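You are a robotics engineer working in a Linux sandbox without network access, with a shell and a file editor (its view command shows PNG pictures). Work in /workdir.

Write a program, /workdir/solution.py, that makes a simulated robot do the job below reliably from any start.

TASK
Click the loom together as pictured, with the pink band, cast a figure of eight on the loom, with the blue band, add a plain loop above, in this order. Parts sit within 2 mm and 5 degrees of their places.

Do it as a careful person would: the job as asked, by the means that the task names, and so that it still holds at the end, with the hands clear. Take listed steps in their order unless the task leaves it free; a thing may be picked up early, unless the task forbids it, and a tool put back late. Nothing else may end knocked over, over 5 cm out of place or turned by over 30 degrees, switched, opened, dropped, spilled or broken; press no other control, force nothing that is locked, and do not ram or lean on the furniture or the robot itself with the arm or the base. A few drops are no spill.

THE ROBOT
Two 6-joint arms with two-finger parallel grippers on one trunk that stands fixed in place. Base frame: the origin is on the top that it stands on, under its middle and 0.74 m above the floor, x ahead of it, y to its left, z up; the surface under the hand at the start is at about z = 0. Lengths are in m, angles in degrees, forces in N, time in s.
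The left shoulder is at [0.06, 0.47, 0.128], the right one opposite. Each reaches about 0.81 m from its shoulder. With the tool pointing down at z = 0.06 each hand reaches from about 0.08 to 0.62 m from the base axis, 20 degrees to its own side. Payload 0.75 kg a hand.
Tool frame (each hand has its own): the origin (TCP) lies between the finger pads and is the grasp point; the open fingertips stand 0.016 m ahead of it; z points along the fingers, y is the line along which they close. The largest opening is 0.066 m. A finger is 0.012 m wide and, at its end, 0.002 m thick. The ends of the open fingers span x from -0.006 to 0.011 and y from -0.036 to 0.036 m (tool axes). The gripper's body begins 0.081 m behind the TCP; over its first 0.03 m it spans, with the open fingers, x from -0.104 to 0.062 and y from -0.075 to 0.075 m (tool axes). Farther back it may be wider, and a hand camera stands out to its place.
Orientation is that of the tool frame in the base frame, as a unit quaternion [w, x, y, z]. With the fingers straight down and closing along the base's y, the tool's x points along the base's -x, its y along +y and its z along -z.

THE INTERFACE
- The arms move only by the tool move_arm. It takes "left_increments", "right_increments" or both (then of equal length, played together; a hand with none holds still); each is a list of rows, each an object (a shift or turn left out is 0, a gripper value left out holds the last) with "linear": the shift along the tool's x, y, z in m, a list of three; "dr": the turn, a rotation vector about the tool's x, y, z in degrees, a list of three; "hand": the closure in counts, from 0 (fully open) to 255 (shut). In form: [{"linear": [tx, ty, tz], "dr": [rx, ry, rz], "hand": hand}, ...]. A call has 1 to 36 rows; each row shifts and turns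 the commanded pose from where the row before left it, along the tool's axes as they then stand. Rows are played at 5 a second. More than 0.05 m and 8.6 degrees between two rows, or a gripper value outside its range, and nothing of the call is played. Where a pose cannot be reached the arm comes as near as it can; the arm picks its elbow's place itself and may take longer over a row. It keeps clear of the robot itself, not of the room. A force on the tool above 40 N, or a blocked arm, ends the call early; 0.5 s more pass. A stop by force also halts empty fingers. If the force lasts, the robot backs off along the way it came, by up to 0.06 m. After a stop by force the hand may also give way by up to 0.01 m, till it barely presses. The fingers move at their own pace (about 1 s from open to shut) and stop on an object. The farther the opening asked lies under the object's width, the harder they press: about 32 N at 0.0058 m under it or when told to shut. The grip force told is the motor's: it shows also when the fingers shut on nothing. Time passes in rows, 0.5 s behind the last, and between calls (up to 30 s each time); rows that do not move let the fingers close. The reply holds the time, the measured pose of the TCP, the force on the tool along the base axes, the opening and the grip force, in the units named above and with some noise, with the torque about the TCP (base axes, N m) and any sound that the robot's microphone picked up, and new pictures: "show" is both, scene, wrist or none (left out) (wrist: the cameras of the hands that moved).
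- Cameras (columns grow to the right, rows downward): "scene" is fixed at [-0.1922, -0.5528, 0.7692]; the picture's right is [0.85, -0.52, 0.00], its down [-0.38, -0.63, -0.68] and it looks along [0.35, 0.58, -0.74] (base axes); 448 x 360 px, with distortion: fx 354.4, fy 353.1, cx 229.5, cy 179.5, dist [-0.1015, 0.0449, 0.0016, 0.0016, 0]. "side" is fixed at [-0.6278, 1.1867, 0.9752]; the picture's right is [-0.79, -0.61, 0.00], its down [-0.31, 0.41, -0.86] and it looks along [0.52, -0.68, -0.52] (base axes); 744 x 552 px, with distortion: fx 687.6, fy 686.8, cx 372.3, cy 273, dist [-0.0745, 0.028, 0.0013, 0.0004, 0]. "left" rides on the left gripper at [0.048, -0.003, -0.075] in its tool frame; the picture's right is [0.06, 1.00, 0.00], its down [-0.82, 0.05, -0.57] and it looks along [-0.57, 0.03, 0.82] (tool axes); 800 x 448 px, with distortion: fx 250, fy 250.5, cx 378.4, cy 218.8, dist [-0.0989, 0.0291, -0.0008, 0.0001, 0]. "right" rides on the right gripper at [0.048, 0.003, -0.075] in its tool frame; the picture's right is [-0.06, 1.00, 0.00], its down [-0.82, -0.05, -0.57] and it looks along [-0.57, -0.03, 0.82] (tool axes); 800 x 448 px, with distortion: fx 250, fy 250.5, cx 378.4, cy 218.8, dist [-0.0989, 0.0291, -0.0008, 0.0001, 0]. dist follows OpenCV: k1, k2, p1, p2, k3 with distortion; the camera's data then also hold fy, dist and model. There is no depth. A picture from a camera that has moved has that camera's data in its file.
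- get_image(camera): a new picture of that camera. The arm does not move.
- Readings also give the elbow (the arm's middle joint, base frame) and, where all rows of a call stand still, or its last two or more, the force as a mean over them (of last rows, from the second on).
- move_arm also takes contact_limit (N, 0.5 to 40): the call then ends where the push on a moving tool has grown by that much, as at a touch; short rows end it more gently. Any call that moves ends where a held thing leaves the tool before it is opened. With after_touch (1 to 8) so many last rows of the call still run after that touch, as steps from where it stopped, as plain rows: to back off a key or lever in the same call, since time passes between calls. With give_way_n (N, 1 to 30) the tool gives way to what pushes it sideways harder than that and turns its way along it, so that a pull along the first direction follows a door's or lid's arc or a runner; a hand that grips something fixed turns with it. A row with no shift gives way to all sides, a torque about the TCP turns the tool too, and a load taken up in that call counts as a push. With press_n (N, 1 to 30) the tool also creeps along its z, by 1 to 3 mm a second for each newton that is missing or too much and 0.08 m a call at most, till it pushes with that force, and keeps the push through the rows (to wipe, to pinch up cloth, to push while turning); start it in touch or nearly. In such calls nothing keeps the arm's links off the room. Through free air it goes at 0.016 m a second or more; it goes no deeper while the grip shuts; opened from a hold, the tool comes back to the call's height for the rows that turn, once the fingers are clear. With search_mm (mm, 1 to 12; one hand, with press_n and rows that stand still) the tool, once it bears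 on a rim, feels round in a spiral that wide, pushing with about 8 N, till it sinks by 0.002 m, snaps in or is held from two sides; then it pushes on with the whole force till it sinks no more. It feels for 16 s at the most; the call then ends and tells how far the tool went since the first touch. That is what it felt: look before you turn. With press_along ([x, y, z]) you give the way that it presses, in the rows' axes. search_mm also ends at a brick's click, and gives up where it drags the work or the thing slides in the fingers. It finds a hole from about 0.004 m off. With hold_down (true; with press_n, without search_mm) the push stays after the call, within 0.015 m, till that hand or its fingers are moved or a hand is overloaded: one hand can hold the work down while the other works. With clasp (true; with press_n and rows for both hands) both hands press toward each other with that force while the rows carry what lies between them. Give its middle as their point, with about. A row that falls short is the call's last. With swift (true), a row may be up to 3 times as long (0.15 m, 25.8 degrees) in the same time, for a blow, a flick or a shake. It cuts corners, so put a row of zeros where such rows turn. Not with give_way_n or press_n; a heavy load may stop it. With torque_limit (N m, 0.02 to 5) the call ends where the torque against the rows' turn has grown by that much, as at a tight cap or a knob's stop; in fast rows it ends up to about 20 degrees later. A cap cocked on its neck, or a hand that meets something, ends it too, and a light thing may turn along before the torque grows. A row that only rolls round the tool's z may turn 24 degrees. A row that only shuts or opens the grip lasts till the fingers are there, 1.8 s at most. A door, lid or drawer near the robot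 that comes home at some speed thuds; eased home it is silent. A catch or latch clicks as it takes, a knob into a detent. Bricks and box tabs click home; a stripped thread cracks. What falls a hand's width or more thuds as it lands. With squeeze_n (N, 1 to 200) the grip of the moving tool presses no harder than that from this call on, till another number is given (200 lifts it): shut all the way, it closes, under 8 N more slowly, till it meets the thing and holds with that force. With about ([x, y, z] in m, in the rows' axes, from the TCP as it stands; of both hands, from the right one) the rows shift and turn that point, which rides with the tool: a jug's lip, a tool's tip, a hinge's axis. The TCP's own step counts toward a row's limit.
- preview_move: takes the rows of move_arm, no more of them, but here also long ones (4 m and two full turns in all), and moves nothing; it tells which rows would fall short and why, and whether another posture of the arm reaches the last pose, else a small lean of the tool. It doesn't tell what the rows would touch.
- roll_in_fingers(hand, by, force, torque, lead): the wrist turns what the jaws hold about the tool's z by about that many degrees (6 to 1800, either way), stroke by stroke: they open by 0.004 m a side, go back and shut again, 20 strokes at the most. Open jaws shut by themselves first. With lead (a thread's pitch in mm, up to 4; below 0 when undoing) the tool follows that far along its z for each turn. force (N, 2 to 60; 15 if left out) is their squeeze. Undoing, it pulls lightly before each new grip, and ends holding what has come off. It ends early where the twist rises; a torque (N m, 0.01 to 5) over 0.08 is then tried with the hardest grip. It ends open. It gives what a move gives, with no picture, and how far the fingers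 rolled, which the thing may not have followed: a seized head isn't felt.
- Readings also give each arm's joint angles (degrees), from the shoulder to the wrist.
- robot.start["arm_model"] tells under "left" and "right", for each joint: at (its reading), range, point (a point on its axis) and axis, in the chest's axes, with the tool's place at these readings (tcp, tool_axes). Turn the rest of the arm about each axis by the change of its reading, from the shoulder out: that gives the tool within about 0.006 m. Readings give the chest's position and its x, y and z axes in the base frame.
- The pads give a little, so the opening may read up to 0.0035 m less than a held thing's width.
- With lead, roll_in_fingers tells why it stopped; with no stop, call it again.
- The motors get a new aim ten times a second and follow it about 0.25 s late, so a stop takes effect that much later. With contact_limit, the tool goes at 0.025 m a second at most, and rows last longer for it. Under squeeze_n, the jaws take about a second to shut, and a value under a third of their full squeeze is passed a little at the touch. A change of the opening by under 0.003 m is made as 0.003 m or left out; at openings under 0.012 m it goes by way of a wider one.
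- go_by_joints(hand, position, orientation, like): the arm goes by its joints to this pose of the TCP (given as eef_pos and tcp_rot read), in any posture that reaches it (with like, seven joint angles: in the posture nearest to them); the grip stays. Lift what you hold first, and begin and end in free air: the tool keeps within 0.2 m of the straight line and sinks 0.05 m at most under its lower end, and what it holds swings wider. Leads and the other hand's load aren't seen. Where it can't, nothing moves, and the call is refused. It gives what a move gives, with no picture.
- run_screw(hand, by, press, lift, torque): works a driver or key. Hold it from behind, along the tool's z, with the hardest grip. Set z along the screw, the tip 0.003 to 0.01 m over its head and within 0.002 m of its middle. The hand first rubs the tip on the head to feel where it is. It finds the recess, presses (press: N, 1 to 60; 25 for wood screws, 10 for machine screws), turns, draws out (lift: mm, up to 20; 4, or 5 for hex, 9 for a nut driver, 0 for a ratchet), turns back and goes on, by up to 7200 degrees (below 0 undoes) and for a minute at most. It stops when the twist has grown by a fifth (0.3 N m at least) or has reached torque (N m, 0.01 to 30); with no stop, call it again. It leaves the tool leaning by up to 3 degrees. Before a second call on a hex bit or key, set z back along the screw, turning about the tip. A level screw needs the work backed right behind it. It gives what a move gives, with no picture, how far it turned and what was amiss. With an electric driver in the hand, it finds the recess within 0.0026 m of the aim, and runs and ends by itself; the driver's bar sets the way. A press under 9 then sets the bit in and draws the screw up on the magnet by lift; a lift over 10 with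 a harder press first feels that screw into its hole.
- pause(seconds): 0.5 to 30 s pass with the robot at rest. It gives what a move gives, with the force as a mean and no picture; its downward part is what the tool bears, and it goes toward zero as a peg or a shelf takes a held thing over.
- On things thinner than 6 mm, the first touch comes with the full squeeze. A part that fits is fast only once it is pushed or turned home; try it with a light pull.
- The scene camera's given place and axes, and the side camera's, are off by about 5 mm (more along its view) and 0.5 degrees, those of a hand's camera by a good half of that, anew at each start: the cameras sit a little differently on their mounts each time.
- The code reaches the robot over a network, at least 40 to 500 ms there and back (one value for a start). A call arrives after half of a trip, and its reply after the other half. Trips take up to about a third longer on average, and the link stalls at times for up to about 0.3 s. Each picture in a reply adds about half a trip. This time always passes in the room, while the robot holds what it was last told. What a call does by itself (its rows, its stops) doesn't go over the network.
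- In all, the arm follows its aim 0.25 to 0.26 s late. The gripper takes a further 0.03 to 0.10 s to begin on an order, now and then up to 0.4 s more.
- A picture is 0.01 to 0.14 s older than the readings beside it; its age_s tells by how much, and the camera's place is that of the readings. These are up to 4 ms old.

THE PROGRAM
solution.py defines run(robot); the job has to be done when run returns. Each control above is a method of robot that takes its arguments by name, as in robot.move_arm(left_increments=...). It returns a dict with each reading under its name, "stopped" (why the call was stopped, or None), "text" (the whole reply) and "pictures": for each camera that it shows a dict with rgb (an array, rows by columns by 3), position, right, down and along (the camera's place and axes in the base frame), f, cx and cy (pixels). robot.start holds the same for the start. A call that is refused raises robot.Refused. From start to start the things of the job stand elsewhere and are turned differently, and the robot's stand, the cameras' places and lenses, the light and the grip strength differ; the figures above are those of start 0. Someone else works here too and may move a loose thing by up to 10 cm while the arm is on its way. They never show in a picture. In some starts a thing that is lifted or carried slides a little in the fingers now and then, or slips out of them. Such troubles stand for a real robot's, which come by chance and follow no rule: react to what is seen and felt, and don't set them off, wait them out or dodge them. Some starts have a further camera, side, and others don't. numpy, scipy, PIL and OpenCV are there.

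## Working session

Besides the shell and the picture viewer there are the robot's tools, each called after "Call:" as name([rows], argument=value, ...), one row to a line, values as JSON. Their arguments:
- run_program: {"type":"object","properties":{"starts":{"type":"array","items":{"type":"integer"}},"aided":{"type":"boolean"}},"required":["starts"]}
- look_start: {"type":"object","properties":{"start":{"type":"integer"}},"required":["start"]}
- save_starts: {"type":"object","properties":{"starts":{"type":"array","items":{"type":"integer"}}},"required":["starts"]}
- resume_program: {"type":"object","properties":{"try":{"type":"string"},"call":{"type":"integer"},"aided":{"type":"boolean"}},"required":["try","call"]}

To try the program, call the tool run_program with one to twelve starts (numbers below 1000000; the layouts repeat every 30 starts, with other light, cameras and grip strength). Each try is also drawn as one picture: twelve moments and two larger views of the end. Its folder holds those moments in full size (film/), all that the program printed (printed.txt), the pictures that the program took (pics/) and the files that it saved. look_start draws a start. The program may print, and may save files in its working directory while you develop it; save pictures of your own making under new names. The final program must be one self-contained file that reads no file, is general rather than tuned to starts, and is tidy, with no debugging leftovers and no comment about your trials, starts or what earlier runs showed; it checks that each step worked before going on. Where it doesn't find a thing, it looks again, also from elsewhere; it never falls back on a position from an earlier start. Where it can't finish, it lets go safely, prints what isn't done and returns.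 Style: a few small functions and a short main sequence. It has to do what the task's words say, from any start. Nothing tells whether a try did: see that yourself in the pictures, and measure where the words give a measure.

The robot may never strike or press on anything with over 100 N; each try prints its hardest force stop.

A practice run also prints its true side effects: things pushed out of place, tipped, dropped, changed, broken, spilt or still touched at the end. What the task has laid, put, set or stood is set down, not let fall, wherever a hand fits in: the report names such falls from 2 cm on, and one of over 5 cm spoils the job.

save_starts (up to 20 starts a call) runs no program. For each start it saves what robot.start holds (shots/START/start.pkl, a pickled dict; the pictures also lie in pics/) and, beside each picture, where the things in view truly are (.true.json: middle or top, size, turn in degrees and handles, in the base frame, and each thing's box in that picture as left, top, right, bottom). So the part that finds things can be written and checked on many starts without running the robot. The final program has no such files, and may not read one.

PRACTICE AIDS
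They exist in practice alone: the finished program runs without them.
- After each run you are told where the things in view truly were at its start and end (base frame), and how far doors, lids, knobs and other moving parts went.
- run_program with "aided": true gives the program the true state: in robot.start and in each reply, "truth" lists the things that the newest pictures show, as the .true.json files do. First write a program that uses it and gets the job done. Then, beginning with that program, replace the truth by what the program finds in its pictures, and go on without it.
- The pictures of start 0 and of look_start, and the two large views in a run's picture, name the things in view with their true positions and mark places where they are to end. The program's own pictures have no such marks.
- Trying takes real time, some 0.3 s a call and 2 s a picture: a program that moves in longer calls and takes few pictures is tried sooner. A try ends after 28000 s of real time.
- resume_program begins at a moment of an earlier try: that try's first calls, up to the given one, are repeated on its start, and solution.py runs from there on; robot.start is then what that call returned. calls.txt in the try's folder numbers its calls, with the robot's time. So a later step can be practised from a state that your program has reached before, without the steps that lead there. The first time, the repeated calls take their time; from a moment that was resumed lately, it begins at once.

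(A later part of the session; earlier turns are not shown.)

```bash
cd /workdir; cat src/30_arm.py src/60_bands.py src/70_main.py
```

```text
# ---------------------------------------------------------------- arms

# The left arm's build; the right one is its mirror image.
SHOULDER = np.array([0.06, 0.47, 0.128])
UPPER_ARM = np.array([0.05955, 0.0, 0.3])
FOREARM, HAND = 0.3, 0.2
# Per joint: its range, the slack that friction leaves it, its stiffness, and the step under which it is left at rest.
JOINT_LOW = np.array([-170, -100, 16, -170, 8, -171])
JOINT_HIGH = np.array([170, 66, 174, 170, 121, 171])
SLACK = np.array([0.12, 0.95, 0.45, 0.12, 0.18, 0.2])
STIFFNESS = np.array([4, 6, 6, 1.5, 2.7, 1])
STILL = np.array([0.025, 0.03, 0.03, 0.05, 0.05, 0.1])
# The widest opening, the upward force that counts as a touch, and the middle of the fingers' ends.
FULL_OPEN, TOUCH = 0.066, 4.0
TIP = np.array([2.5, 0.0, 15.3]) * MM

# Outermost points of the hand behind the fingers (tool axes, mm).
HAND_HULL = np.array([[x, y, z] for x in (-25, 25) for y in (-75, 0, 75) for z in (-81, -111)]
                     + [[x, y, z] for x, z in ((-104, -100), (-80, -88), (-100, -135)) for y in (-23, 23)]
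                     + [[x, y, z] for x, z in ((62, -75), (48, -66)) for y in (-10, 10)]
                     + [[x, y, z] for x in (-35, 35) for y in (-35, 35) for z in (-150, -225)]) * MM
NOTHING = np.zeros((0, 3))


class Arm:
    """One arm: its calibrated kinematics, and motion that makes up for its joints' friction."""

    def __init__(self, robot, side):
        self.robot, self.side, self.sign = robot, side, 1 if side == 'left' else -1
        self.shoulder = SHOULDER * [1, self.sign, 1]
        self.offsets = np.zeros(6)
        self.stand = self.tweak = np.eye(4)
        self.table_tint = np.zeros(2)
        self.load, self.snapped = NOTHING, False
        self.read(robot.start)
        self.aim, self.slack = self.joints.copy(), SLACK
        self.sense, self.driven = np.zeros(6), np.zeros(6, bool)
        picture = robot.start['pictures'][side]
        camera = shift(*picture['position'])
        camera[:3, :3] = Rotation.from_matrix(np.c_[picture['right'], picture['down'], picture['along']]).as_matrix()
        self.mount = inv(self.forward(self.joints)) @ camera
        self.open_view = View(self, picture)
        self.open_view.width = FULL_OPEN

    def forward(self, q):
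        s = self.sign
        return (shift(*self.shoulder) @ turn('z', -s * q[0]) @ turn('y', q[1]) @ shift(*UPPER_ARM)
                @ turn('y', q[2] - 90) @ shift(FOREARM) @ turn('x', -s * q[3]) @ turn('y', q[4])
                @ shift(HAND) @ turn('x', -s * q[5]) @ turn('y', 90))

    def backward(self, pose):
        """Joint angles for a tool pose, elbow up; they are NaN out of reach."""
        x, y, z = pose[:3, 3] - HAND * pose[:3, 2] - self.shoulder
        out, upper = np.hypot(x, y), norm(UPPER_ARM)
        cosine = (upper ** 2 + out ** 2 + z ** 2 - FOREARM ** 2) / (2 * upper * np.hypot(out, z))
        if abs(cosine) > 1:
            return np.full(6, np.nan)
        rise = np.arctan2(z, out) + np.arccos(cosine)
        swing, lean, dip = np.degrees([np.arctan2(y, x), np.arctan2(UPPER_ARM[2], UPPER_ARM[0]) - rise,
                                       np.arctan2(upper * np.sin(rise) - z, out - upper * np.cos(rise))])
        wrist = (turn('z', swing) @ turn('y', dip)).T @ pose @ turn('y', -90)
        roll, bend, spin = np.degrees([np.arctan2(wrist[1, 0], -wrist[2, 0]), np.arccos(np.clip(wrist[0, 0], -1, 1)),
                                       np.arctan2(wrist[0, 1], wrist[0, 2])])
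        return np.array([-self.sign * swing, lean, 90 + dip - lean, -self.sign * roll, bend, -self.sign * spin])

    def read(self, reply):
        """Take in a reply; the joint readings are rounded, so the tool's position refines them."""
        self.reply = reply
        joints = np.delete(reply[self.side + '_joint angles'], 2)
        places = np.array([self.forward(joints + step)[:3, 3] for step in np.eye(7, 6, -1) * 0.1]) / MM
        slope = (places[1:] - places[0]) / 0.1
        miss = np.array(reply[self.side + '_eef_pos']) / MM - places[0]
        self.joints = joints + slope @ np.linalg.solve(slope.T @ slope + 4 * np.eye(3), miss)
        self.width = reply[self.side + '_width']
        self.force = np.array(reply.get(self.side + '_mean force', reply[self.side + '_wrist_force']))
        self.snapped |= 'snap' in reply.get('text', '')

    @property
    def pose(self):
        """Where the tool truly is."""
        return self.pose_at(self.joints)

    def pose_at(self, joints):
        return self.tweak @ self.stand @ self.forward(joints + self.offsets)

    def solve(self, pose):
        """The joint readings at which the tool truly has this pose."""
        joints = self.backward(inv(self.tweak @ self.stand) @ pose) - self.offsets
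        joints[5] = wrap(joints[5])
        return joints

    def reaches(self, pose, margin=0.0):
        joints = self.solve(pose)
        return bool(((joints > JOINT_LOW + margin) & (joints < JOINT_HIGH - margin)).all())

    def lifted(self, pose, by):
        """A pose lifted by so much, and drawn toward the middle of the arm's reach as far as that needs."""
        inward = (self.shoulder - pose[:3, 3]) * [1, 1, 0]
        inward *= np.sign(norm(inward) - 0.3) / norm(inward)
        poses = (shift(*inward * back + [0, 0, max(by, 0)]) @ pose for back in np.arange(0, 0.2, 0.005))
        return next((place for place in poses if self.reaches(place)), pose)

    def sees(self, pose, points):
        """Which of these points the camera would see well clear of the open fingers, with the tool at this pose."""
        pixels = self.open_view.project(points, pose @ self.mount)
        return sample(self.open_view.free, pixels[:, None] + [[12, 12], [12, -12], [-12, 12], [-12, -12]]).min(1) > 0.99

    def elbow(self, joints):
        """The corner of the upper arm, which swings out behind the shoulder when the hand comes near."""
        upper_arm = shift(*self.shoulder) @ turn('z', -self.sign * joints[0]) @ turn('y', joints[1])
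        return carry(upper_arm, UPPER_ARM * [0, 0, 1])

    def line_to(self, goal, stride=0.03, swing=7.0):
        """Joint angles along a straight way to the goal that starts and ends gently."""
        start, last = self.pose, self.solve(goal)
        axis = np.cross(start[:3, 2], goal[:3, 2])
        lean = axis / (norm(axis) + 1e-12) * np.degrees(np.arctan2(norm(axis), start[:3, 2] @ goal[:3, 2]))
        lean = np.r_[0, 0, 0, lean @ start[:3, :3]]
        spin = yaw_of(inv(start @ nudge(lean)) @ goal)

        def way(shares):
            joints = np.array([self.solve(shift(*t * (goal - start)[:3, 3]) @ start @ nudge(t * lean)
                                          @ turn('z', t * spin)) for t in shares])
            joints[:, 5] = np.unwrap(np.r_[self.joints[5], joints[:, 5]], period=360)[1:]
            return joints

        if np.isnan(way(np.linspace(0, 1, 9))).any():
            raise Trouble('a place is out of reach')
        spin += self.sign * (way(np.linspace(0, 1, 9))[-1, 5] - last[5])
        count = int(np.ceil(max(norm((goal - start)[:3, 3]) / stride, np.hypot(norm(lean), spin) / swing)))
        joints = way(eased(count))
        if not ((joints > JOINT_LOW - 3) & (joints < JOINT_HIGH + 3)).all():
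            raise Trouble('a way is out of reach')
        return joints

    def play(self, rows, **options):
        """Send rows to the arm, in as many calls as they need."""
        for first in range(0, len(rows), 36):
            extra = options if first + 36 >= len(rows) else {}
            self.read(self.robot.move_arm(**{self.side + '_increments': rows[first:first + 36]}, **extra))
            if self.reply['stopped']:
                self.aim = self.joints.copy()
                raise Trouble('the %s arm was stopped (%s)' % (self.side, self.reply['stopped']))
        return self.reply

    def rows_to(self, aim):
        """Rows that take the motors' aim to these joint angles."""
        step = step_between(self.forward(self.aim), self.forward(aim))
        self.aim = aim
        return rows_for(step, int(np.ceil(max(norm(step[:3]) / 48, norm(step[3:]) / 8.4, 1))))

    def may_go(self, stops):
        """Whether the robot lets the arm go through these joint angles, with their slack, past its own body."""
        stops = [self.aim, *stops] + [stops[-1] + SLACK * [0, lean, 1, 0, 0, 0] for lean in (-1, 1)]
        shares = np.linspace(0, 1, min(36 // (len(stops) - 1), 5), endpoint=False)
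        poses = [self.forward(a + share * (b - a)) for a, b in zip(stops, stops[1:]) for share in shares]
        rows = [rows_for(step_between(a, b), 1)[0] for a, b in zip(poses, poses[1:] + [self.forward(stops[-1])])]
        try:
            return 'fall short' not in self.robot.preview_move(**{self.side + '_increments': rows})['text']
        except self.robot.Refused:
            return False

    def follow(self, way, opening=None):
        """Go through joint angles, each joint's aim leading by the slack that its friction leaves."""
        rows, start, reached, sense = [], self.joints, self.joints, np.zeros(6)
        idle = np.where(self.driven, self.joints, self.aim)
        for joints in way:
            moving = abs(joints - reached) > STILL
            sense = np.where(moving, np.sign(joints - reached), sense)
            reached = np.where(moving, joints, reached)
            rows += self.rows_to(np.where(sense == 0, idle, reached + sense * self.slack))
        if opening is not None:
            rows[0]['hand'] = counts_for(opening)
        self.driven = sense != 0
        self.play(rows + [{}])
        TRACE.append((self.side, start, reached, self.joints, sense, self.sense, self.slack, self.force, len(rows)))  #DBG
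        if self.force[2] < TOUCH:
            self.learn_slack(sense, abs(reached - start), (reached - self.joints) * sense)
        self.sense = np.where(self.driven, sense, self.sense)

    def learn_slack(self, sense, travel, lag):
        """After a free move, learn from each joint's lag how wide its slack is and where its aim lies in it."""
        turned_back = (sense * self.sense < 0) & (travel < 3)
        change = turned_back * np.clip(lag - 0.15 * SLACK, -0.4, 0.4) / 4
        self.slack = np.clip(self.slack + change, SLACK / 2, 1.5 * SLACK)
        lead = np.where(sense == 0, np.clip(self.aim - self.joints, -self.slack, self.slack), sense * self.slack)
        trust = np.where((lag > 0.6 * travel) | (travel.max() > 3), 1, 0.5)
        self.aim = self.aim + trust * (self.joints + lead - self.aim)

    def move(self, goal, stride=0.03, **options):
        self.follow(self.line_to(goal, stride), **options)

    def slope(self):
        """How the tool steps (base axes; mm and degrees) for a degree of each joint."""
        steps = [step_between(self.pose, self.pose_at(self.joints + 0.1 * joint)) / 0.1 for joint in np.eye(6)]
        return np.kron(np.eye(2), self.pose[:3, :3]) @ np.transpose(steps)

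    def correction(self, goal, least):
        """The joint steps to a goal near by; shoulder and elbow rest if theirs is under least."""
        miss = np.kron(np.eye(2), self.pose[:3, :3]) @ step_between(self.pose, goal)
        slope = self.slope()
        for joint in (1, 2):
            slope[:, joint] *= abs(np.linalg.lstsq(slope, miss, rcond=1e-4)[0][joint]) > least[joint - 1]
        return np.linalg.lstsq(slope, miss, rcond=1e-4)[0]

    def settle(self, goal, across, height, tries):
        """Correct until the tool is within so many mm of the goal, across and in height, but never against a touch."""
        for _ in range(tries):
            miss = (self.pose - goal)[:3, 3] / MM
            TRACE.append(('settle', _, miss, step_between(goal, self.pose)[3:]))  #DBG
            if norm(miss[:2]) < across and abs(miss[2]) < height and norm(step_between(goal, self.pose)[3:]) < 1.2:
                break
            if self.force[2] < 2 * TOUCH:
                self.follow([self.joints + self.correction(goal, (0.3, 0.12))])

    def swung_to(self, height):
        """The joint angles with which the shoulder alone brings the tool to this height."""
        joints = self.joints.copy()
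        for _ in range(2):
            joints[1] += (height - self.pose_at(joints)[2, 3]) / MM / self.slope()[2, 1]
        return joints

    def land(self, goal, across, depth=0.0):
        """Come down onto a goal from just over it, and on by some depth, unless the tool touches something before.

        The shoulder lowers the tool only while the other joints keep it within so many mm of its line.
        """
        for count in range(20):
            height = (self.pose - goal)[2, 3]
            if height < 0.6 * MM - depth or self.force[2] > TOUCH:
                break
            landing = self.pose_at(self.swung_to(goal[2, 3]))
            miss = step_between(goal, landing)
            TRACE.append(('land', count, miss, height / MM, self.force))  #DBG
            steps = self.correction(self.pose @ inv(landing) @ goal, (0, 0.2))
            if height < 0.6 * MM or norm(miss * [1, 1, 1, 0.3, 0.3, 0.6]) < across * (1 + count / 10) + height / MM / 4:
                drop = min(0.7 * (height + depth), max(height / 2, 2.5 * MM))
                steps = self.swung_to(self.pose[2, 3] - drop) - self.joints
            elif height / MM - steps[1] * self.slope()[2, 1] > 1.5:
                steps[1] = 0
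            self.follow([self.joints + steps])

    def push(self, force):
        """Bring the force on the tool toward one that is straight up and this strong."""
        torques = np.degrees(self.slope()[:3].T * MM) @ ([0, 0, force] - self.force)
        self.play(self.rows_to(self.aim - torques / STIFFNESS) + [{}] * 3)

    def relax(self):
        """Aim at where the arm is, so that it neither presses nor creeps."""
        self.play(self.rows_to(self.joints.copy()))

    def grip(self, opening, squeeze=200):
        self.play([{'hand': counts_for(opening)}] + [{}] * 2, squeeze_n=squeeze)

    def look(self):
        """A picture from this hand's camera, once the arm has come to rest."""
        view = View(self, self.play([{}], show='wrist')['pictures'][self.side])
        note_view(view)  #DBG
        return view


def rows_for(step, count):
    return [{'linear': ((nudge(step * k / count)[:3, :3].T @ step[:3]) * MM / count).tolist(),
             'dr': (step[3:] / count).tolist()} for k in range(count)]


@lru_cache
def finger_points(opening):
    """Points on the outside of both fingers, from their ends up."""
    return np.array([[x, side * (opening / MM / 2 + inner + 0.4 * up * inner), TIP[2] / MM - up]
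                     for up in range(0, 97, 6) for x in (-1.5 - 0.36 * up, 2.5, 6.5 + 0.21 * up)
                     for side in (-1, 1) for inner in (0, 0.5, 1)]) * MM


def eased(count):
    """Shares of a way of so many full steps that starts and ends gently."""
    speeds = np.r_[0.5, np.ones(count), 0.5] if count > 1 else np.ones(1)
    return np.cumsum(speeds) / speeds.sum()


def way_through(stops):
    """Joint angles in small steps through these stops."""
    lengths = np.r_[0, np.cumsum((abs(np.diff(stops, axis=0)) / [4, 4, 5, 7, 7, 7]).max(1) + 1e-6)]
    shares = eased(int(np.ceil(lengths[-1]))) * lengths[-1]
    return np.transpose([np.interp(shares, lengths, angles) for angles in np.transpose(stops)])


def counts_for(opening):
    return int(np.clip(round(255 * (1 - opening / FULL_OPEN)), 0, 255))



# ---------------------------------------------------------------- the bands

# How a band shows in a picture's tints, whether it is crossed, and how far down the pegs it goes (mm).
Band = namedtuple('Band', 'name shade crossed depth')
PINK = Band('pink band', lambda blue, magenta: np.minimum(-blue / 0.3, magenta / 0.5), True, 11)
BLUE = Band('blue band', lambda blue, magenta: np.minimum((blue - 0.55) / 0.4, (0.25 - magenta) / 0.2), False, 6)
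RING, RING_MIDDLE, PINCH = 8.3 * MM, 15 * MM, 3.7 * MM
SEAT, ROW = 13.6 * MM, 16.7 * MM


class Missing(Trouble):
    """A band is not where it should be."""


def band_colour(view, band, points):
    """How clearly a picture shows the band's colour at these rows of points: 1 fully, 0 hardly, less not at all."""
    return sample(np.float32(np.clip(band.shade(*view.tints()), -1.5, 1)), view.project(points))


def pinch(scene, arm, ring, yaws=(90, -90), heights=(0, 0.05)):
    """A tool pose at the top of a standing ring, whose axis is its frame's x; yaws of 90 take it by its faces."""
    for bend, lean, yaw in product((60, 45, 30), (0, 12, 24, 36, -12, -24), yaws):
        pose = ring @ turn('x', lean) @ shift(z=RING - PINCH) @ turn('z', yaw) @ DOWN @ shift(*-TIP)
        if all(scene.allows(arm, shift(z=z) @ pose, margin=4) for z in heights) and arm.solve(pose)[2] > bend:
            return shift(z=heights[0]) @ pose
    raise Trouble('the band stand is out of reach')


def find_ring(view, band, ring, along):
    """The frame of the ring whose upper half a picture shows in the stand, up to so many mm along it from a guess."""
    arc = carry(turn('y', 90), circle(0, 7.9, 0, 40)[10:31])
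    places = np.mgrid[-5:5.1:0.25, -along:along + 0.1:0.5, :1].reshape(3, -1).T * MM
    scores = band_colour(view, band, carry(ring, places[:, None] + arc)).mean(1)
    scores -= np.median(scores)
    say('  ring', view.name, round(scores.max(), 2), places[scores > 0.85 * scores.max()].mean(0) / MM)  #DBG
    if scores.max() < 0.3:
        raise Missing('the %s was not seen in the stand' % band.name)
    return ring @ shift(*places[scores > 0.85 * scores.max()].mean(0))


def take_band(scene, arm, band, first_look):
    """Find a band in the stand by its colour, from its side and then edge on; pinch its top and lift it out."""
    ring, arm.load = scene.board @ shift(STAND, 0, RING_MIDDLE), NOTHING
    for yaws, height, along in ((*first_look, 45), ((90, -90), 0.025, 0)):
        scene.travel(arm, pinch(scene, arm, ring, yaws, [height]), opening=0.03)
        ring = find_ring(arm.look(), band, ring, along)
    arm.grip(0.014)
    descend(arm, pinch(scene, arm, ring))
    arm.grip(0)
    arm.load = TIP[None] + [0, 0, 2 * RING]
    rise(arm, 0.04)


class Casting:
    """The last two pegs of a row: one hand casts on them, leaning outward, while the other watches along the row.

    Places are in mm from the top of the inner peg: x toward the outer peg, y aside and z up.
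    """

    def __init__(self, scene, arm, row, lean, spin, twist):
        self.scene, self.arm, self.watcher = scene, arm, scene.arms[arm.sign > 0]
        self.pegs = scene.board @ flat(row, 0.09 * arm.sign, 90 * arm.sign, SEAT + PEG_TOP * MM)
        self.lean, self.spin, self.twist = lean, spin, twist

    def tool(self, x, y, z, twisted):
        place = shift(x * MM, y * MM, z * MM)
        return self.pegs @ place @ self.lean @ turn('z', 90 + self.spin + twisted * self.twist) @ DOWN @ shift(*-TIP)

    def is_possible(self):
        stops = [(3, 30, 0), (40, 20, 0), (40, -12, 0), (21, 2, 0.33)]
        stops += [(x, z, 1 - roll) for x, z, roll in stops[::-1]]
        poses = [self.tool(x, 0, z, roll) for x, z, roll in stops]
        return (all(self.scene.allows(self.arm, pose, margin=4) for pose in poses)
                and abs(np.diff([self.arm.solve(pose)[5] for pose in poses])).max() < 90
                and self.viewpoint() is not None and self.scene.permits(self.arm, poses))

    def viewpoint(self):
        """A pose of the watching hand with its camera over the row, clear of the casting hand."""
        sights = carry(self.pegs, np.array([[x, y, 0] for x in (-10, 28) for y in (-10, 10)]) * MM)
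        hull = np.r_[HAND_HULL, finger_points(FULL_OPEN)]
        for back, tilt, yaw in product((0.03, 0.045, 0.06), (20, 35, 50, 5), (180, 160, 200, 135, 225, 90, 270)):
            eye = shift(-back, 0, 0.11) @ turn('y', -tilt) @ turn('z', yaw) @ DOWN
            place = eye @ shift(*-self.watcher.mount[:3, 3])
            if (carry(place, hull)[:, 0].max() < -0.015 and self.scene.allows(self.watcher, self.pegs @ place, 0.02, 4)
                    and self.watcher.sees(self.pegs @ place, sights).all()):
                return self.pegs @ place
        return None

    def steer(self, stops, within=1.0):
        for stop in stops:
            self.arm.move(self.tool(*stop), stride=0.005)
            self.arm.settle(self.tool(*stop), within, max(within, 1.0), 4)
            say('    steer', np.round(stop, 1), (inv(self.pegs) @ self.arm.pose - inv(self.pegs) @ self.tool(*stop))[:3, 3] / MM, self.arm.force)  #DBG

    def sides(self, view, band, x, z):
        """How far the band reaches toward -y and +y where it passes a place along the row; zeros if it does not."""
        points = np.moveaxis(np.mgrid[x - 0.5:x + 0.6:0.5, -15:15:0.2, z:z + 0.5][..., 0], 0, -1)
        colour = band_colour(view, band, carry(self.pegs, points * MM)).clip(0).mean(0)
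        asides = points[0, colour > max(0.2, 0.4 * colour.max()), 1]
        if x in (-2, 3.5, 17, 20, 31): say('    sides', view.name, band.name, x, z, round(colour.max(), 2), asides[[0, -1]] if len(asides) else None)  #DBG
        return asides[[0, -1]] * [-1, 1] if len(asides) else np.zeros(2)

    def centred(self, sides, lever):
        """The y for the fingertips that centres a band with these sides, if they move lever times as far as it."""
        return carry(inv(self.pegs) @ self.arm.pose, TIP)[1] / MM + lever * (sides[0] - sides[1]) / 2

    def is_hooked(self, view, band, z):
        """Whether the band passes round the inner peg, and crosses itself beyond it if it should."""
        sides = np.array([self.sides(view, band, x, z) for x in range(4, 15, 2)])
        say('    hooked', view.name, band.name, z, -sides[:, 0], sides[:, 1])  #DBG
        if band.crossed:
            return sides[0].min() > 0.6 and 0 < sides.sum(1).min() < 3.5
        return sides[0].min() > 3.4 and np.median(sides.sum(1)) > 6

    def is_on(self, view, band):
        z = -0.8 * band.depth
        return self.is_hooked(view, band, z) and self.sides(view, band, 17, z).min() > 2.9

    def way_on(self, band, before, after):
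        """The stops that hang the held ring on the inner peg, roll the hand and stretch it past the outer peg."""
        self.steer([(3, 0, 30, before), (3, 0, 14, before)])
        sides = self.sides(sight_board(self.scene, self.watcher), band, -2, 9)
        if not sides.any():
            raise Missing('the %s was not seen in the fingers' % band.name)
        aside = self.centred(sides, 1) * (sides.sum() > 10)
        rolls = np.linspace(before, after, 4 if band.crossed else 1)
        return ([(3, aside, 14, before), (1, aside, 3, before), (10, aside / 2, 3, before)]
                + [(18, 0, 4, roll) for roll in rolls] + [(27, 0, 3.5, after)])

    def sink(self, x, y, depth, roll):
        """Lower the fingertips behind the outer peg, swaying both strands off its cap; tells whether they got down."""
        for sway, z in ((0.4, -1), (0.4, -3), (-2.3, -3.5), (2.3, -5), (0, -depth / 2 - 3), (0, -depth)):
            self.steer([(x, y + sway, z, roll)], 0.8)
            if self.arm.force[2] > 2 * TOUCH:
                return False
        return True

    def lower(self, band, roll):
        """Centre the stretched band and lower it over the outer peg; tells whether it went round both."""
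        x, bias = 27.0, 0.0
        for _ in range(4):
            view = self.watcher.look()
            if not (self.sides(view, band, 20, 2).any() and self.sides(view, band, 3.5, -3).any()):
                return False
            y = self.centred(self.sides(view, band, 20, 2), 1.35) + bias
            self.steer([(x, y + 0.4, 2.5, roll)], 0.7)
            if self.sink(x, y, band.depth, roll):
                view = self.watcher.look()
                sides = self.sides(view, band, 17, -0.8 * band.depth)
                if sides.min() > 3.1:
                    return self.is_hooked(view, band, -0.8 * band.depth)
                bias += 0.7 * np.sign(sides[0] - sides[1])
            else:
                x += 1.5
            self.steer([(x, y, 2.5, roll)])
        return False

    def release(self, band, roll):
        """Open the fingers and draw them back; a band that clings to a corner of theirs is slipped off sideways."""
        self.arm.grip(0.004)
        self.arm.load = NOTHING
        for aside in (-13, 13, -18, 18):
            self.steer([(37, 0, -band.depth, roll)], 2.0)
            if not self.sides(self.watcher.look(), band, 31, -band.depth).any():
                break
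            self.steer([(31, aside, -band.depth, roll)], 2.0)
        self.steer([(40, 0, 20, roll)], 3.0)

    def lay(self, band):
        """Cast the band that the hand holds, and let go of it; each new attempt starts from the hand's other roll."""
        self.scene.travel(self.arm, self.tool(3, 0, 30, 0))
        sight_board(self.scene, self.arm)
        self.scene.travel(self.watcher, self.viewpoint(), opening=FULL_OPEN)
        checkpoint(self.scene, 'band in hand')  #DBG
        for before in (0, 1) * 4:
            after = before ^ band.crossed
            stops = self.way_on(band, before, after)
            self.steer(stops[1:], 1.2)
            if self.lower(band, after):
                return self.release(band, after)
            self.steer(stops[::-1], 2.0)
        raise Trouble('the %s did not go round the pegs' % band.name)


def choose_casting(scene):
    """The most even way to cast at the loom's right end, where the pegs' caps overhang against the band's pull."""
    leans = [turn('z', heading) @ turn('y', slant) for heading, slant in ((0, 45), (15, 43), (25, 42))]
    turns = (0, -180), (15, -180), (-15, -165), (-15, -150), (30, -180)
    for lean, (spin, twist), row in product(leans, turns, (ROW, -ROW)):
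        casting = Casting(scene, scene.arms[1], row, lean, spin, twist)
        if casting.is_possible():
            return casting
    raise Trouble('no two pegs are within reach')


def cast(scene, band):
    """Take a band from the stand and lay it round the two pegs; if it is missed, look for it from elsewhere."""
    scene.map_parts()
    scene.casting = casting = scene.casting or choose_casting(scene)
    say(band.name, casting.arm.side, casting.spin, casting.twist, (inv(scene.board) @ casting.pegs)[:2, 3] / MM); EXTRA['A'] = casting.pegs  #DBG
    for first_look in (((180, 0), 0.045), ((0, 180), 0.06), ((180, 0), 0.03)):
        with suppress(Missing):
            scene.make_way(casting.arm)
            take_band(scene, casting.arm, band, first_look)
            casting.lay(band)
            if casting.is_on(casting.watcher.look(), band):
                return
            raise Trouble('the %s does not lie as it should' % band.name)
    raise Trouble('the %s could not be taken from the stand' % band.name)


# ---------------------------------------------------------------- the job

JOB = ([('cross piece %d' % (n + 1), fill_seat, Cross, flat(0, y, 0, SEAT)) for n, y in enumerate(SEATS)]
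       + [('peg bar %d' % (n + 1), fill_seat, Bar, flat(x, y, -90, SEAT))
          for n, (x, y) in enumerate(((ROW, 0.06), (ROW, -0.06), (-ROW, 0.06), (-ROW, -0.06)))]
       + [('the pink figure of eight', cast, PINK), ('the blue loop', cast, BLUE)])


def run(robot):
    scene, left = Scene(robot), list(JOB)
    try:
        survey = scene.prepare()
        for kind in (Cross, Bar):
            if STATE: left = left[scene.done:]; break  #DBG
            search(scene, kind, scene.board @ kind.rests[0], survey)
        say('found', [(p.name[0], p.middle * 1e3) for p in scene.loose])  #DBG
        while left:
            scene.done = len(JOB) - len(left); checkpoint(scene, 'before ' + left[0][0])  #DBG
            _, step, *details = left[0]
            step(scene, *details)
            left.pop(0)
    except (Trouble, robot.Refused) as trouble:
        print('Stopped, as %s. Not done: %s.' % (trouble, ', '.join(name for name, *_ in left)))
    for arm in scene.arms[::-1]:
        with suppress(Trouble, robot.Refused):
            if len(arm.load):
                empty_hand(scene, arm)
            scene.park(arm)
```

```bash
cd /workdir; cat tools/common.py | head -80; ls runs/056_start100/pics | tail -50; ls runs/056_start100/film; tail -5 runs/056_start100/calls.txt; cat dev/hooks.py
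```

```text
import sys, pickle, glob, json, os
sys.path.insert(0, '/workdir/tools')
import numpy as np, cv2
import lib
from lib import *
np.set_printoptions(precision=2, suppress=True, linewidth=200)
def rundir(r):
    return '/workdir/runs/' + r if os.path.isdir('/workdir/runs/' + r) else sorted(glob.glob('/workdir/runs/%s*' % r))[-1]
def loadrun(r):
    d = rundir(r)
    log = pickle.load(open(d + '/log.pkl', 'rb'))
    pics = {s[0]: [f for f in sorted(glob.glob(d + '/pics/*_%s.png' % s), key=lambda f: int(os.path.basename(f).split('_')[0])) if not os.path.basename(f).startswith('000_')] for s in ('left', 'right')}
    for k in pics:
        n = sum(st['name'][0] == k for st in log['views'])
        if log['views'] and len(pics[k]) > n and log.get('resumed', True): pics[k] = pics[k][len(pics[k]) - max([int(st['name'][1:]) for st in log['views'] if st['name'][0] == k] or [0]):]
    views = {}
    for st in log['views']:
        v = View.__new__(View); v.__dict__.update(st)
        a = Arm.__new__(Arm); a.__dict__.update(st['arm']); v.arm = a
        v.file = pics[v.name[0]][int(v.name[1:]) - 1]
        v.picture = cv2.imread(v.file)[..., ::-1].copy()
        views[v.name] = v
    return log, views
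def loadck(r, n=None):
    d = rundir(r)
    fs = sorted(glob.glob(d + '/ck_*.pkl'), key=lambda f: int(f.split('_')[-1][:-4]))
    st = pickle.load(open(fs[-1] if n is None else (d + '/ck_%d.pkl' % n if n > 20 else fs[n]), 'rb'))
    sc = Scene.__new__(Scene); sc.loose = []; sc.seated = []; sc.__dict__.update(unpack(st['rest']) if 'fixed' in st['rest'] else st['rest']); sc.arms = []
    for x in st['arms']:
        a = Arm.__new__(Arm); a.__dict__.update(x); sc.arms.append(a)
    sc.__dict__.setdefault('failed', []); sc.middle = sc.board[1, 3]
    return sc
def ortho(v, frame, x0, x1, y0, y1, z, res, pose=None):
    X, Y = np.meshgrid(np.arange(x1, x0, -res), np.arange(y1, y0, -res), indexing='ij')
    uv = np.float32(v.project(carry(frame, np.stack([X, Y, X * 0 + z], -1)), pose))
    return cv2.remap(v.rgb, uv[..., 0], uv[..., 1], cv2.INTER_CUBIC)
def save(name, im):
    cv2.imwrite('/workdir/v/' + name + '.png', np.clip(im, 0, 255).astype(np.uint8)[..., ::-1] if im.ndim == 3 else np.clip(im, 0, 255).astype(np.uint8))
def tile(ims, n, labels=None):
    ims = [np.ascontiguousarray(np.clip(i if i.ndim == 3 else np.dstack([i] * 3), 0, 255).astype(np.uint8)) for i in ims]
    if labels is not None:
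        for i, l in zip(ims, labels): cv2.putText(i, str(l), (3, 13), 0, 0.45, (255, 0, 0), 1)
    H = max(i.shape[0] for i in ims) + 2; W = max(i.shape[1] for i in ims) + 2
    ims = [cv2.copyMakeBorder(i, 0, H - i.shape[0], 0, W - i.shape[1], 0) for i in ims]
    while len(ims) % n: ims.append(ims[0] * 0)
    return np.vstack([np.hstack(ims[i:i + n]) for i in range(0, len(ims), n)])
def crop(v, centre, half, scale, pts=None, pose=None, rot=True):
    """crop round a 3D point (or pixel), enlarged, with 3D points drawn"""
    c = v.project(np.array(centre, float), pose) if len(centre) == 3 else np.array(centre, float)
    hx, hy = (half, half) if np.isscalar(half) else half
    M = np.array([[scale, 0, (hx - c[0]) * scale], [0, scale, (hy - c[1]) * scale]], float)
    im = np.clip(cv2.warpAffine(v.rgb, M, (int(2 * hx * scale), int(2 * hy * scale)), flags=cv2.INTER_CUBIC), 0, 255).astype(np.uint8)
    if pts is not None:
        for p in v.project(np.array(pts, float), pose):
            q = M @ np.r_[p, 1]; cv2.circle(im, (int(round(q[0] * 16)), int(round(q[1] * 16))), 16, (0, 255, 0), -1, cv2.LINE_AA, 4)
    return np.ascontiguousarray(im[::-1, ::-1]) if rot else im
def recal(r):
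    """re-run the calibration of a run offline; gives scene and views sharing its arms"""
    log, V = loadrun(r); sc = loadck(r, 0)
    for a in sc.arms:
        a.offsets = np.zeros(6); a.stand = np.eye(4)
    A = {a.side: a for a in sc.arms}
    for v in V.values(): v.arm = A[v.arm.side]
    n = max(i for i, v in enumerate(V.values()) if v.name in [s[0] for s in log['extra']['sights']])
    views = list(V.values())[:n + 1]
    for v in V.values(): v.pose = v.arm.pose_at(v.joints) @ v.arm.mount
    sc.calibrate(views)
    for v in V.values(): v.pose = v.arm.pose_at(v.joints) @ v.arm.mount
    return log, V, sc, views
RUNS = ['013_start0'] + ['014_start%d' % i for i in (1, 3, 9, 12, 14, 17, 21, 25)]
def cached(r):
    f = '/workdir/v/cal_%s.pkl' % r
    if not os.path.exists(f):
        log, V, sc, views = recal(r)
        pickle.dump((log, V, sc, views), open(f, 'wb'))
    log, V, sc, views = pickle.load(open(f, 'rb'))
    for v in V.values(): v.picture = v.__dict__.pop('rgb') if 'rgb' in v.__dict__ else v.picture
    sc.loose = []; sc.seated = []; sc.failed = []; sc.middle = sc.board[1, 3]
    return log, V, sc, views
599_left.json
599_left.png
613_left.json
613_left.png
630_left.json
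630_left.png
647_left.json
647_left.png
655_left.json
655_left.png
667_left.json
667_left.png
709_left.json
709_left.png
730_left.json
730_left.png
744_left.json
744_left.png
759_left.json
759_left.png
776_left.json
776_left.png
798_left.json
798_left.png
811_left.json
811_left.png
835_left.json
835_left.png
848_left.json
848_left.png
863_left.json
863_left.png
882_left.json
882_left.png
896_left.json
896_left.png
927_left.json
927_left.png
941_left.json
941_left.png
958_left.json
958_left.png
973_left.json
973_left.png
986_left.json
986_left.png
995_right.json
995_right.png
999_right.json
999_right.png
00_0s.png
01_51s.png
02_90s.png
03_150s.png
04_271s.png
05_425s.png
06_585s.png
07_808s.png
08_995s.png
09_1225s.png
10_1432s.png
11_1741s.png
1194 1732.1 s move_arm
1195 1734.2 s move_arm
1196 1734.6 s preview_move
1197 1738.9 s move_arm
1198 1741.1 s move_arm

# ================= dev hooks
import pickle, time, copy, traceback, base64
np.set_printoptions(precision=2, suppress=True, linewidth=200)
MOST = [6, 4200]; VAR = [0.25, 0.5, 0.5]; TRACE = []; VIEWS = []; CALLS = []; EXTRA = {}; TRUTH = []
def say(*a):
    with open('dbg.txt', 'a') as f: print(*a, file=f)
def trouble_seen(scene, arm, trouble):
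    print('TROUBLE', SPY.n + BASE_CALL, trouble, 'w=%.4f' % arm.width); say('TROUBLE', SPY.n + BASE_CALL, trouble, arm.width, arm.pose[:3, 3] / MM, arm.reply['text'][-300:] if arm.reply['stopped'] else '')
    checkpoint(scene, 'trouble'); EXTRA['troubles'] = EXTRA.get('troubles', 0) + 1
    if EXTRA['troubles'] > MOST[0]: raise SystemExit('too many troubles')
class Spy:
    def __init__(s, r): s.r = r; s.start = r.start; s.Refused = r.Refused; s.n = 0; s.pics = {}; s.t = 0
    def __getattr__(s, k):
        f = getattr(s.r, k)
        def g(**kw):
            if s.t > MOST[1]: raise SystemExit('too long')
            o = f(**kw); s.n += 1; s.t = o.get('t', s.t)
            if 'truth' in o: s.truth = o['truth']; TRUTH.append((s.n, o['truth']))
            for c in o.get('pictures', {}): s.pics[c] = s.pics.get(c, 0) + 1
            CALLS.append((k, kw, {a: b for a, b in o.items() if a not in ('pictures',)}))
            if o.get('stopped') or 'sound' in o.get('text', '') or 'heard' in o.get('text', ''):
                say('   [call %d t=%s]' % (s.n + BASE_CALL, s.t), o.get('stopped'), [l for l in o['text'].split('\n') if 'sound' in l or 'heard' in l])
            return o
        return g
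def note_view(v):
    v.name = '%s%d' % (v.arm.side[0], SPY.pics[v.arm.side]); v.call = SPY.n
    VIEWS.append(v)
    if len(VIEWS) > 34: [VIEWS[-5].__dict__.pop(k, 0) for k in ('grain', 'free', 'last', 'sparkle')]
def note_calibration(scene, sights, views):
    EXTRA['sights'] = [(v.name, own, seen, w) for v, own, seen, w in sights]
def arm_state(a): return {k: v for k, v in a.__dict__.items() if k not in ('robot', 'reply', 'open_view')}
def scene_state(sc): return dict(arms=[arm_state(a) for a in sc.arms], rest={k: v for k, v in sc.__dict__.items() if k not in ('robot', 'arms', 'casting')})
def pack(st):
    r = st['rest']; r.pop('heights'); r['failed'] = []; r['fixed'] = np.float16(r['fixed'])
    for k in ('loose', 'seated'): r[k] = [(type(p).__name__, p.__dict__) for p in r[k]]
    return st
def unpack(r):
    r['fixed'] = r['heights'] = np.float64(r['fixed'])
    for k in ('loose', 'seated'):
        L = []
        for n, d in r[k]:
            p = globals()[n].__new__(globals()[n]); p.__dict__.update(d); L.append(p)
        r[k] = L
    return r
def checkpoint(sc, name):
    say('  ck', name, SPY.n + BASE_CALL)
    pickle.dump(pack(scene_state(sc)), open('ck_%d.pkl' % (SPY.n + BASE_CALL), 'wb'))
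def restore(robot):
    import zlib
    st = pickle.loads(zlib.decompress(base64.b64decode(STATE)))
    sc = Scene.__new__(Scene); sc.robot = robot; sc.__dict__.update(unpack(st['rest'])); sc.arms = []
    for d in st['arms']:
        a = Arm.__new__(Arm); a.__dict__.update(d); [a.__dict__.setdefault(*kv) for kv in (('driven', np.ones(6, bool)), ('sense', np.zeros(6)), ('slack', SLACK), ('snapped', False), ('load', NOTHING))]; a.robot = robot; a.reply = robot.start; sc.arms.append(a); a.open_view = View(a, robot.get_image(camera=a.side)['pictures'][a.side]); a.open_view.width = FULL_OPEN
    sc.casting = None; sc.map_parts(); sc.__dict__.setdefault('failed', []); sc.__dict__.setdefault('done', len(sc.seated))
    return sc
_run = globals().get("run")
def run(robot):
    global SPY
    SPY = Spy(robot); t0 = time.process_time()
    if STATE:
        g = globals(); cls = Scene
        def make(r):
            g['Scene'] = cls; sc = restore(r); cls.prepare = lambda s: []; return sc
        if not globals().get('OWN_RESTORE'): g['Scene'] = make
    try: _run(SPY)
    except BaseException as e: say(traceback.format_exc()); print('CRASH', repr(e)[:150])
    vs = [dict({k: x for k, x in v.__dict__.items() if k not in ('picture', 'arm', 'free', 'last', 'grain', 'sparkle') and not k.startswith('_')}, arm=arm_state(v.arm)) for v in VIEWS]
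    pickle.dump(dict(trace=TRACE, views=vs, calls=CALLS, extra=EXTRA, truth=TRUTH), open('log.pkl', 'wb'))
    print('cpu %.0f calls %d t %.0f' % (time.process_time() - t0, SPY.n, SPY.t))
```

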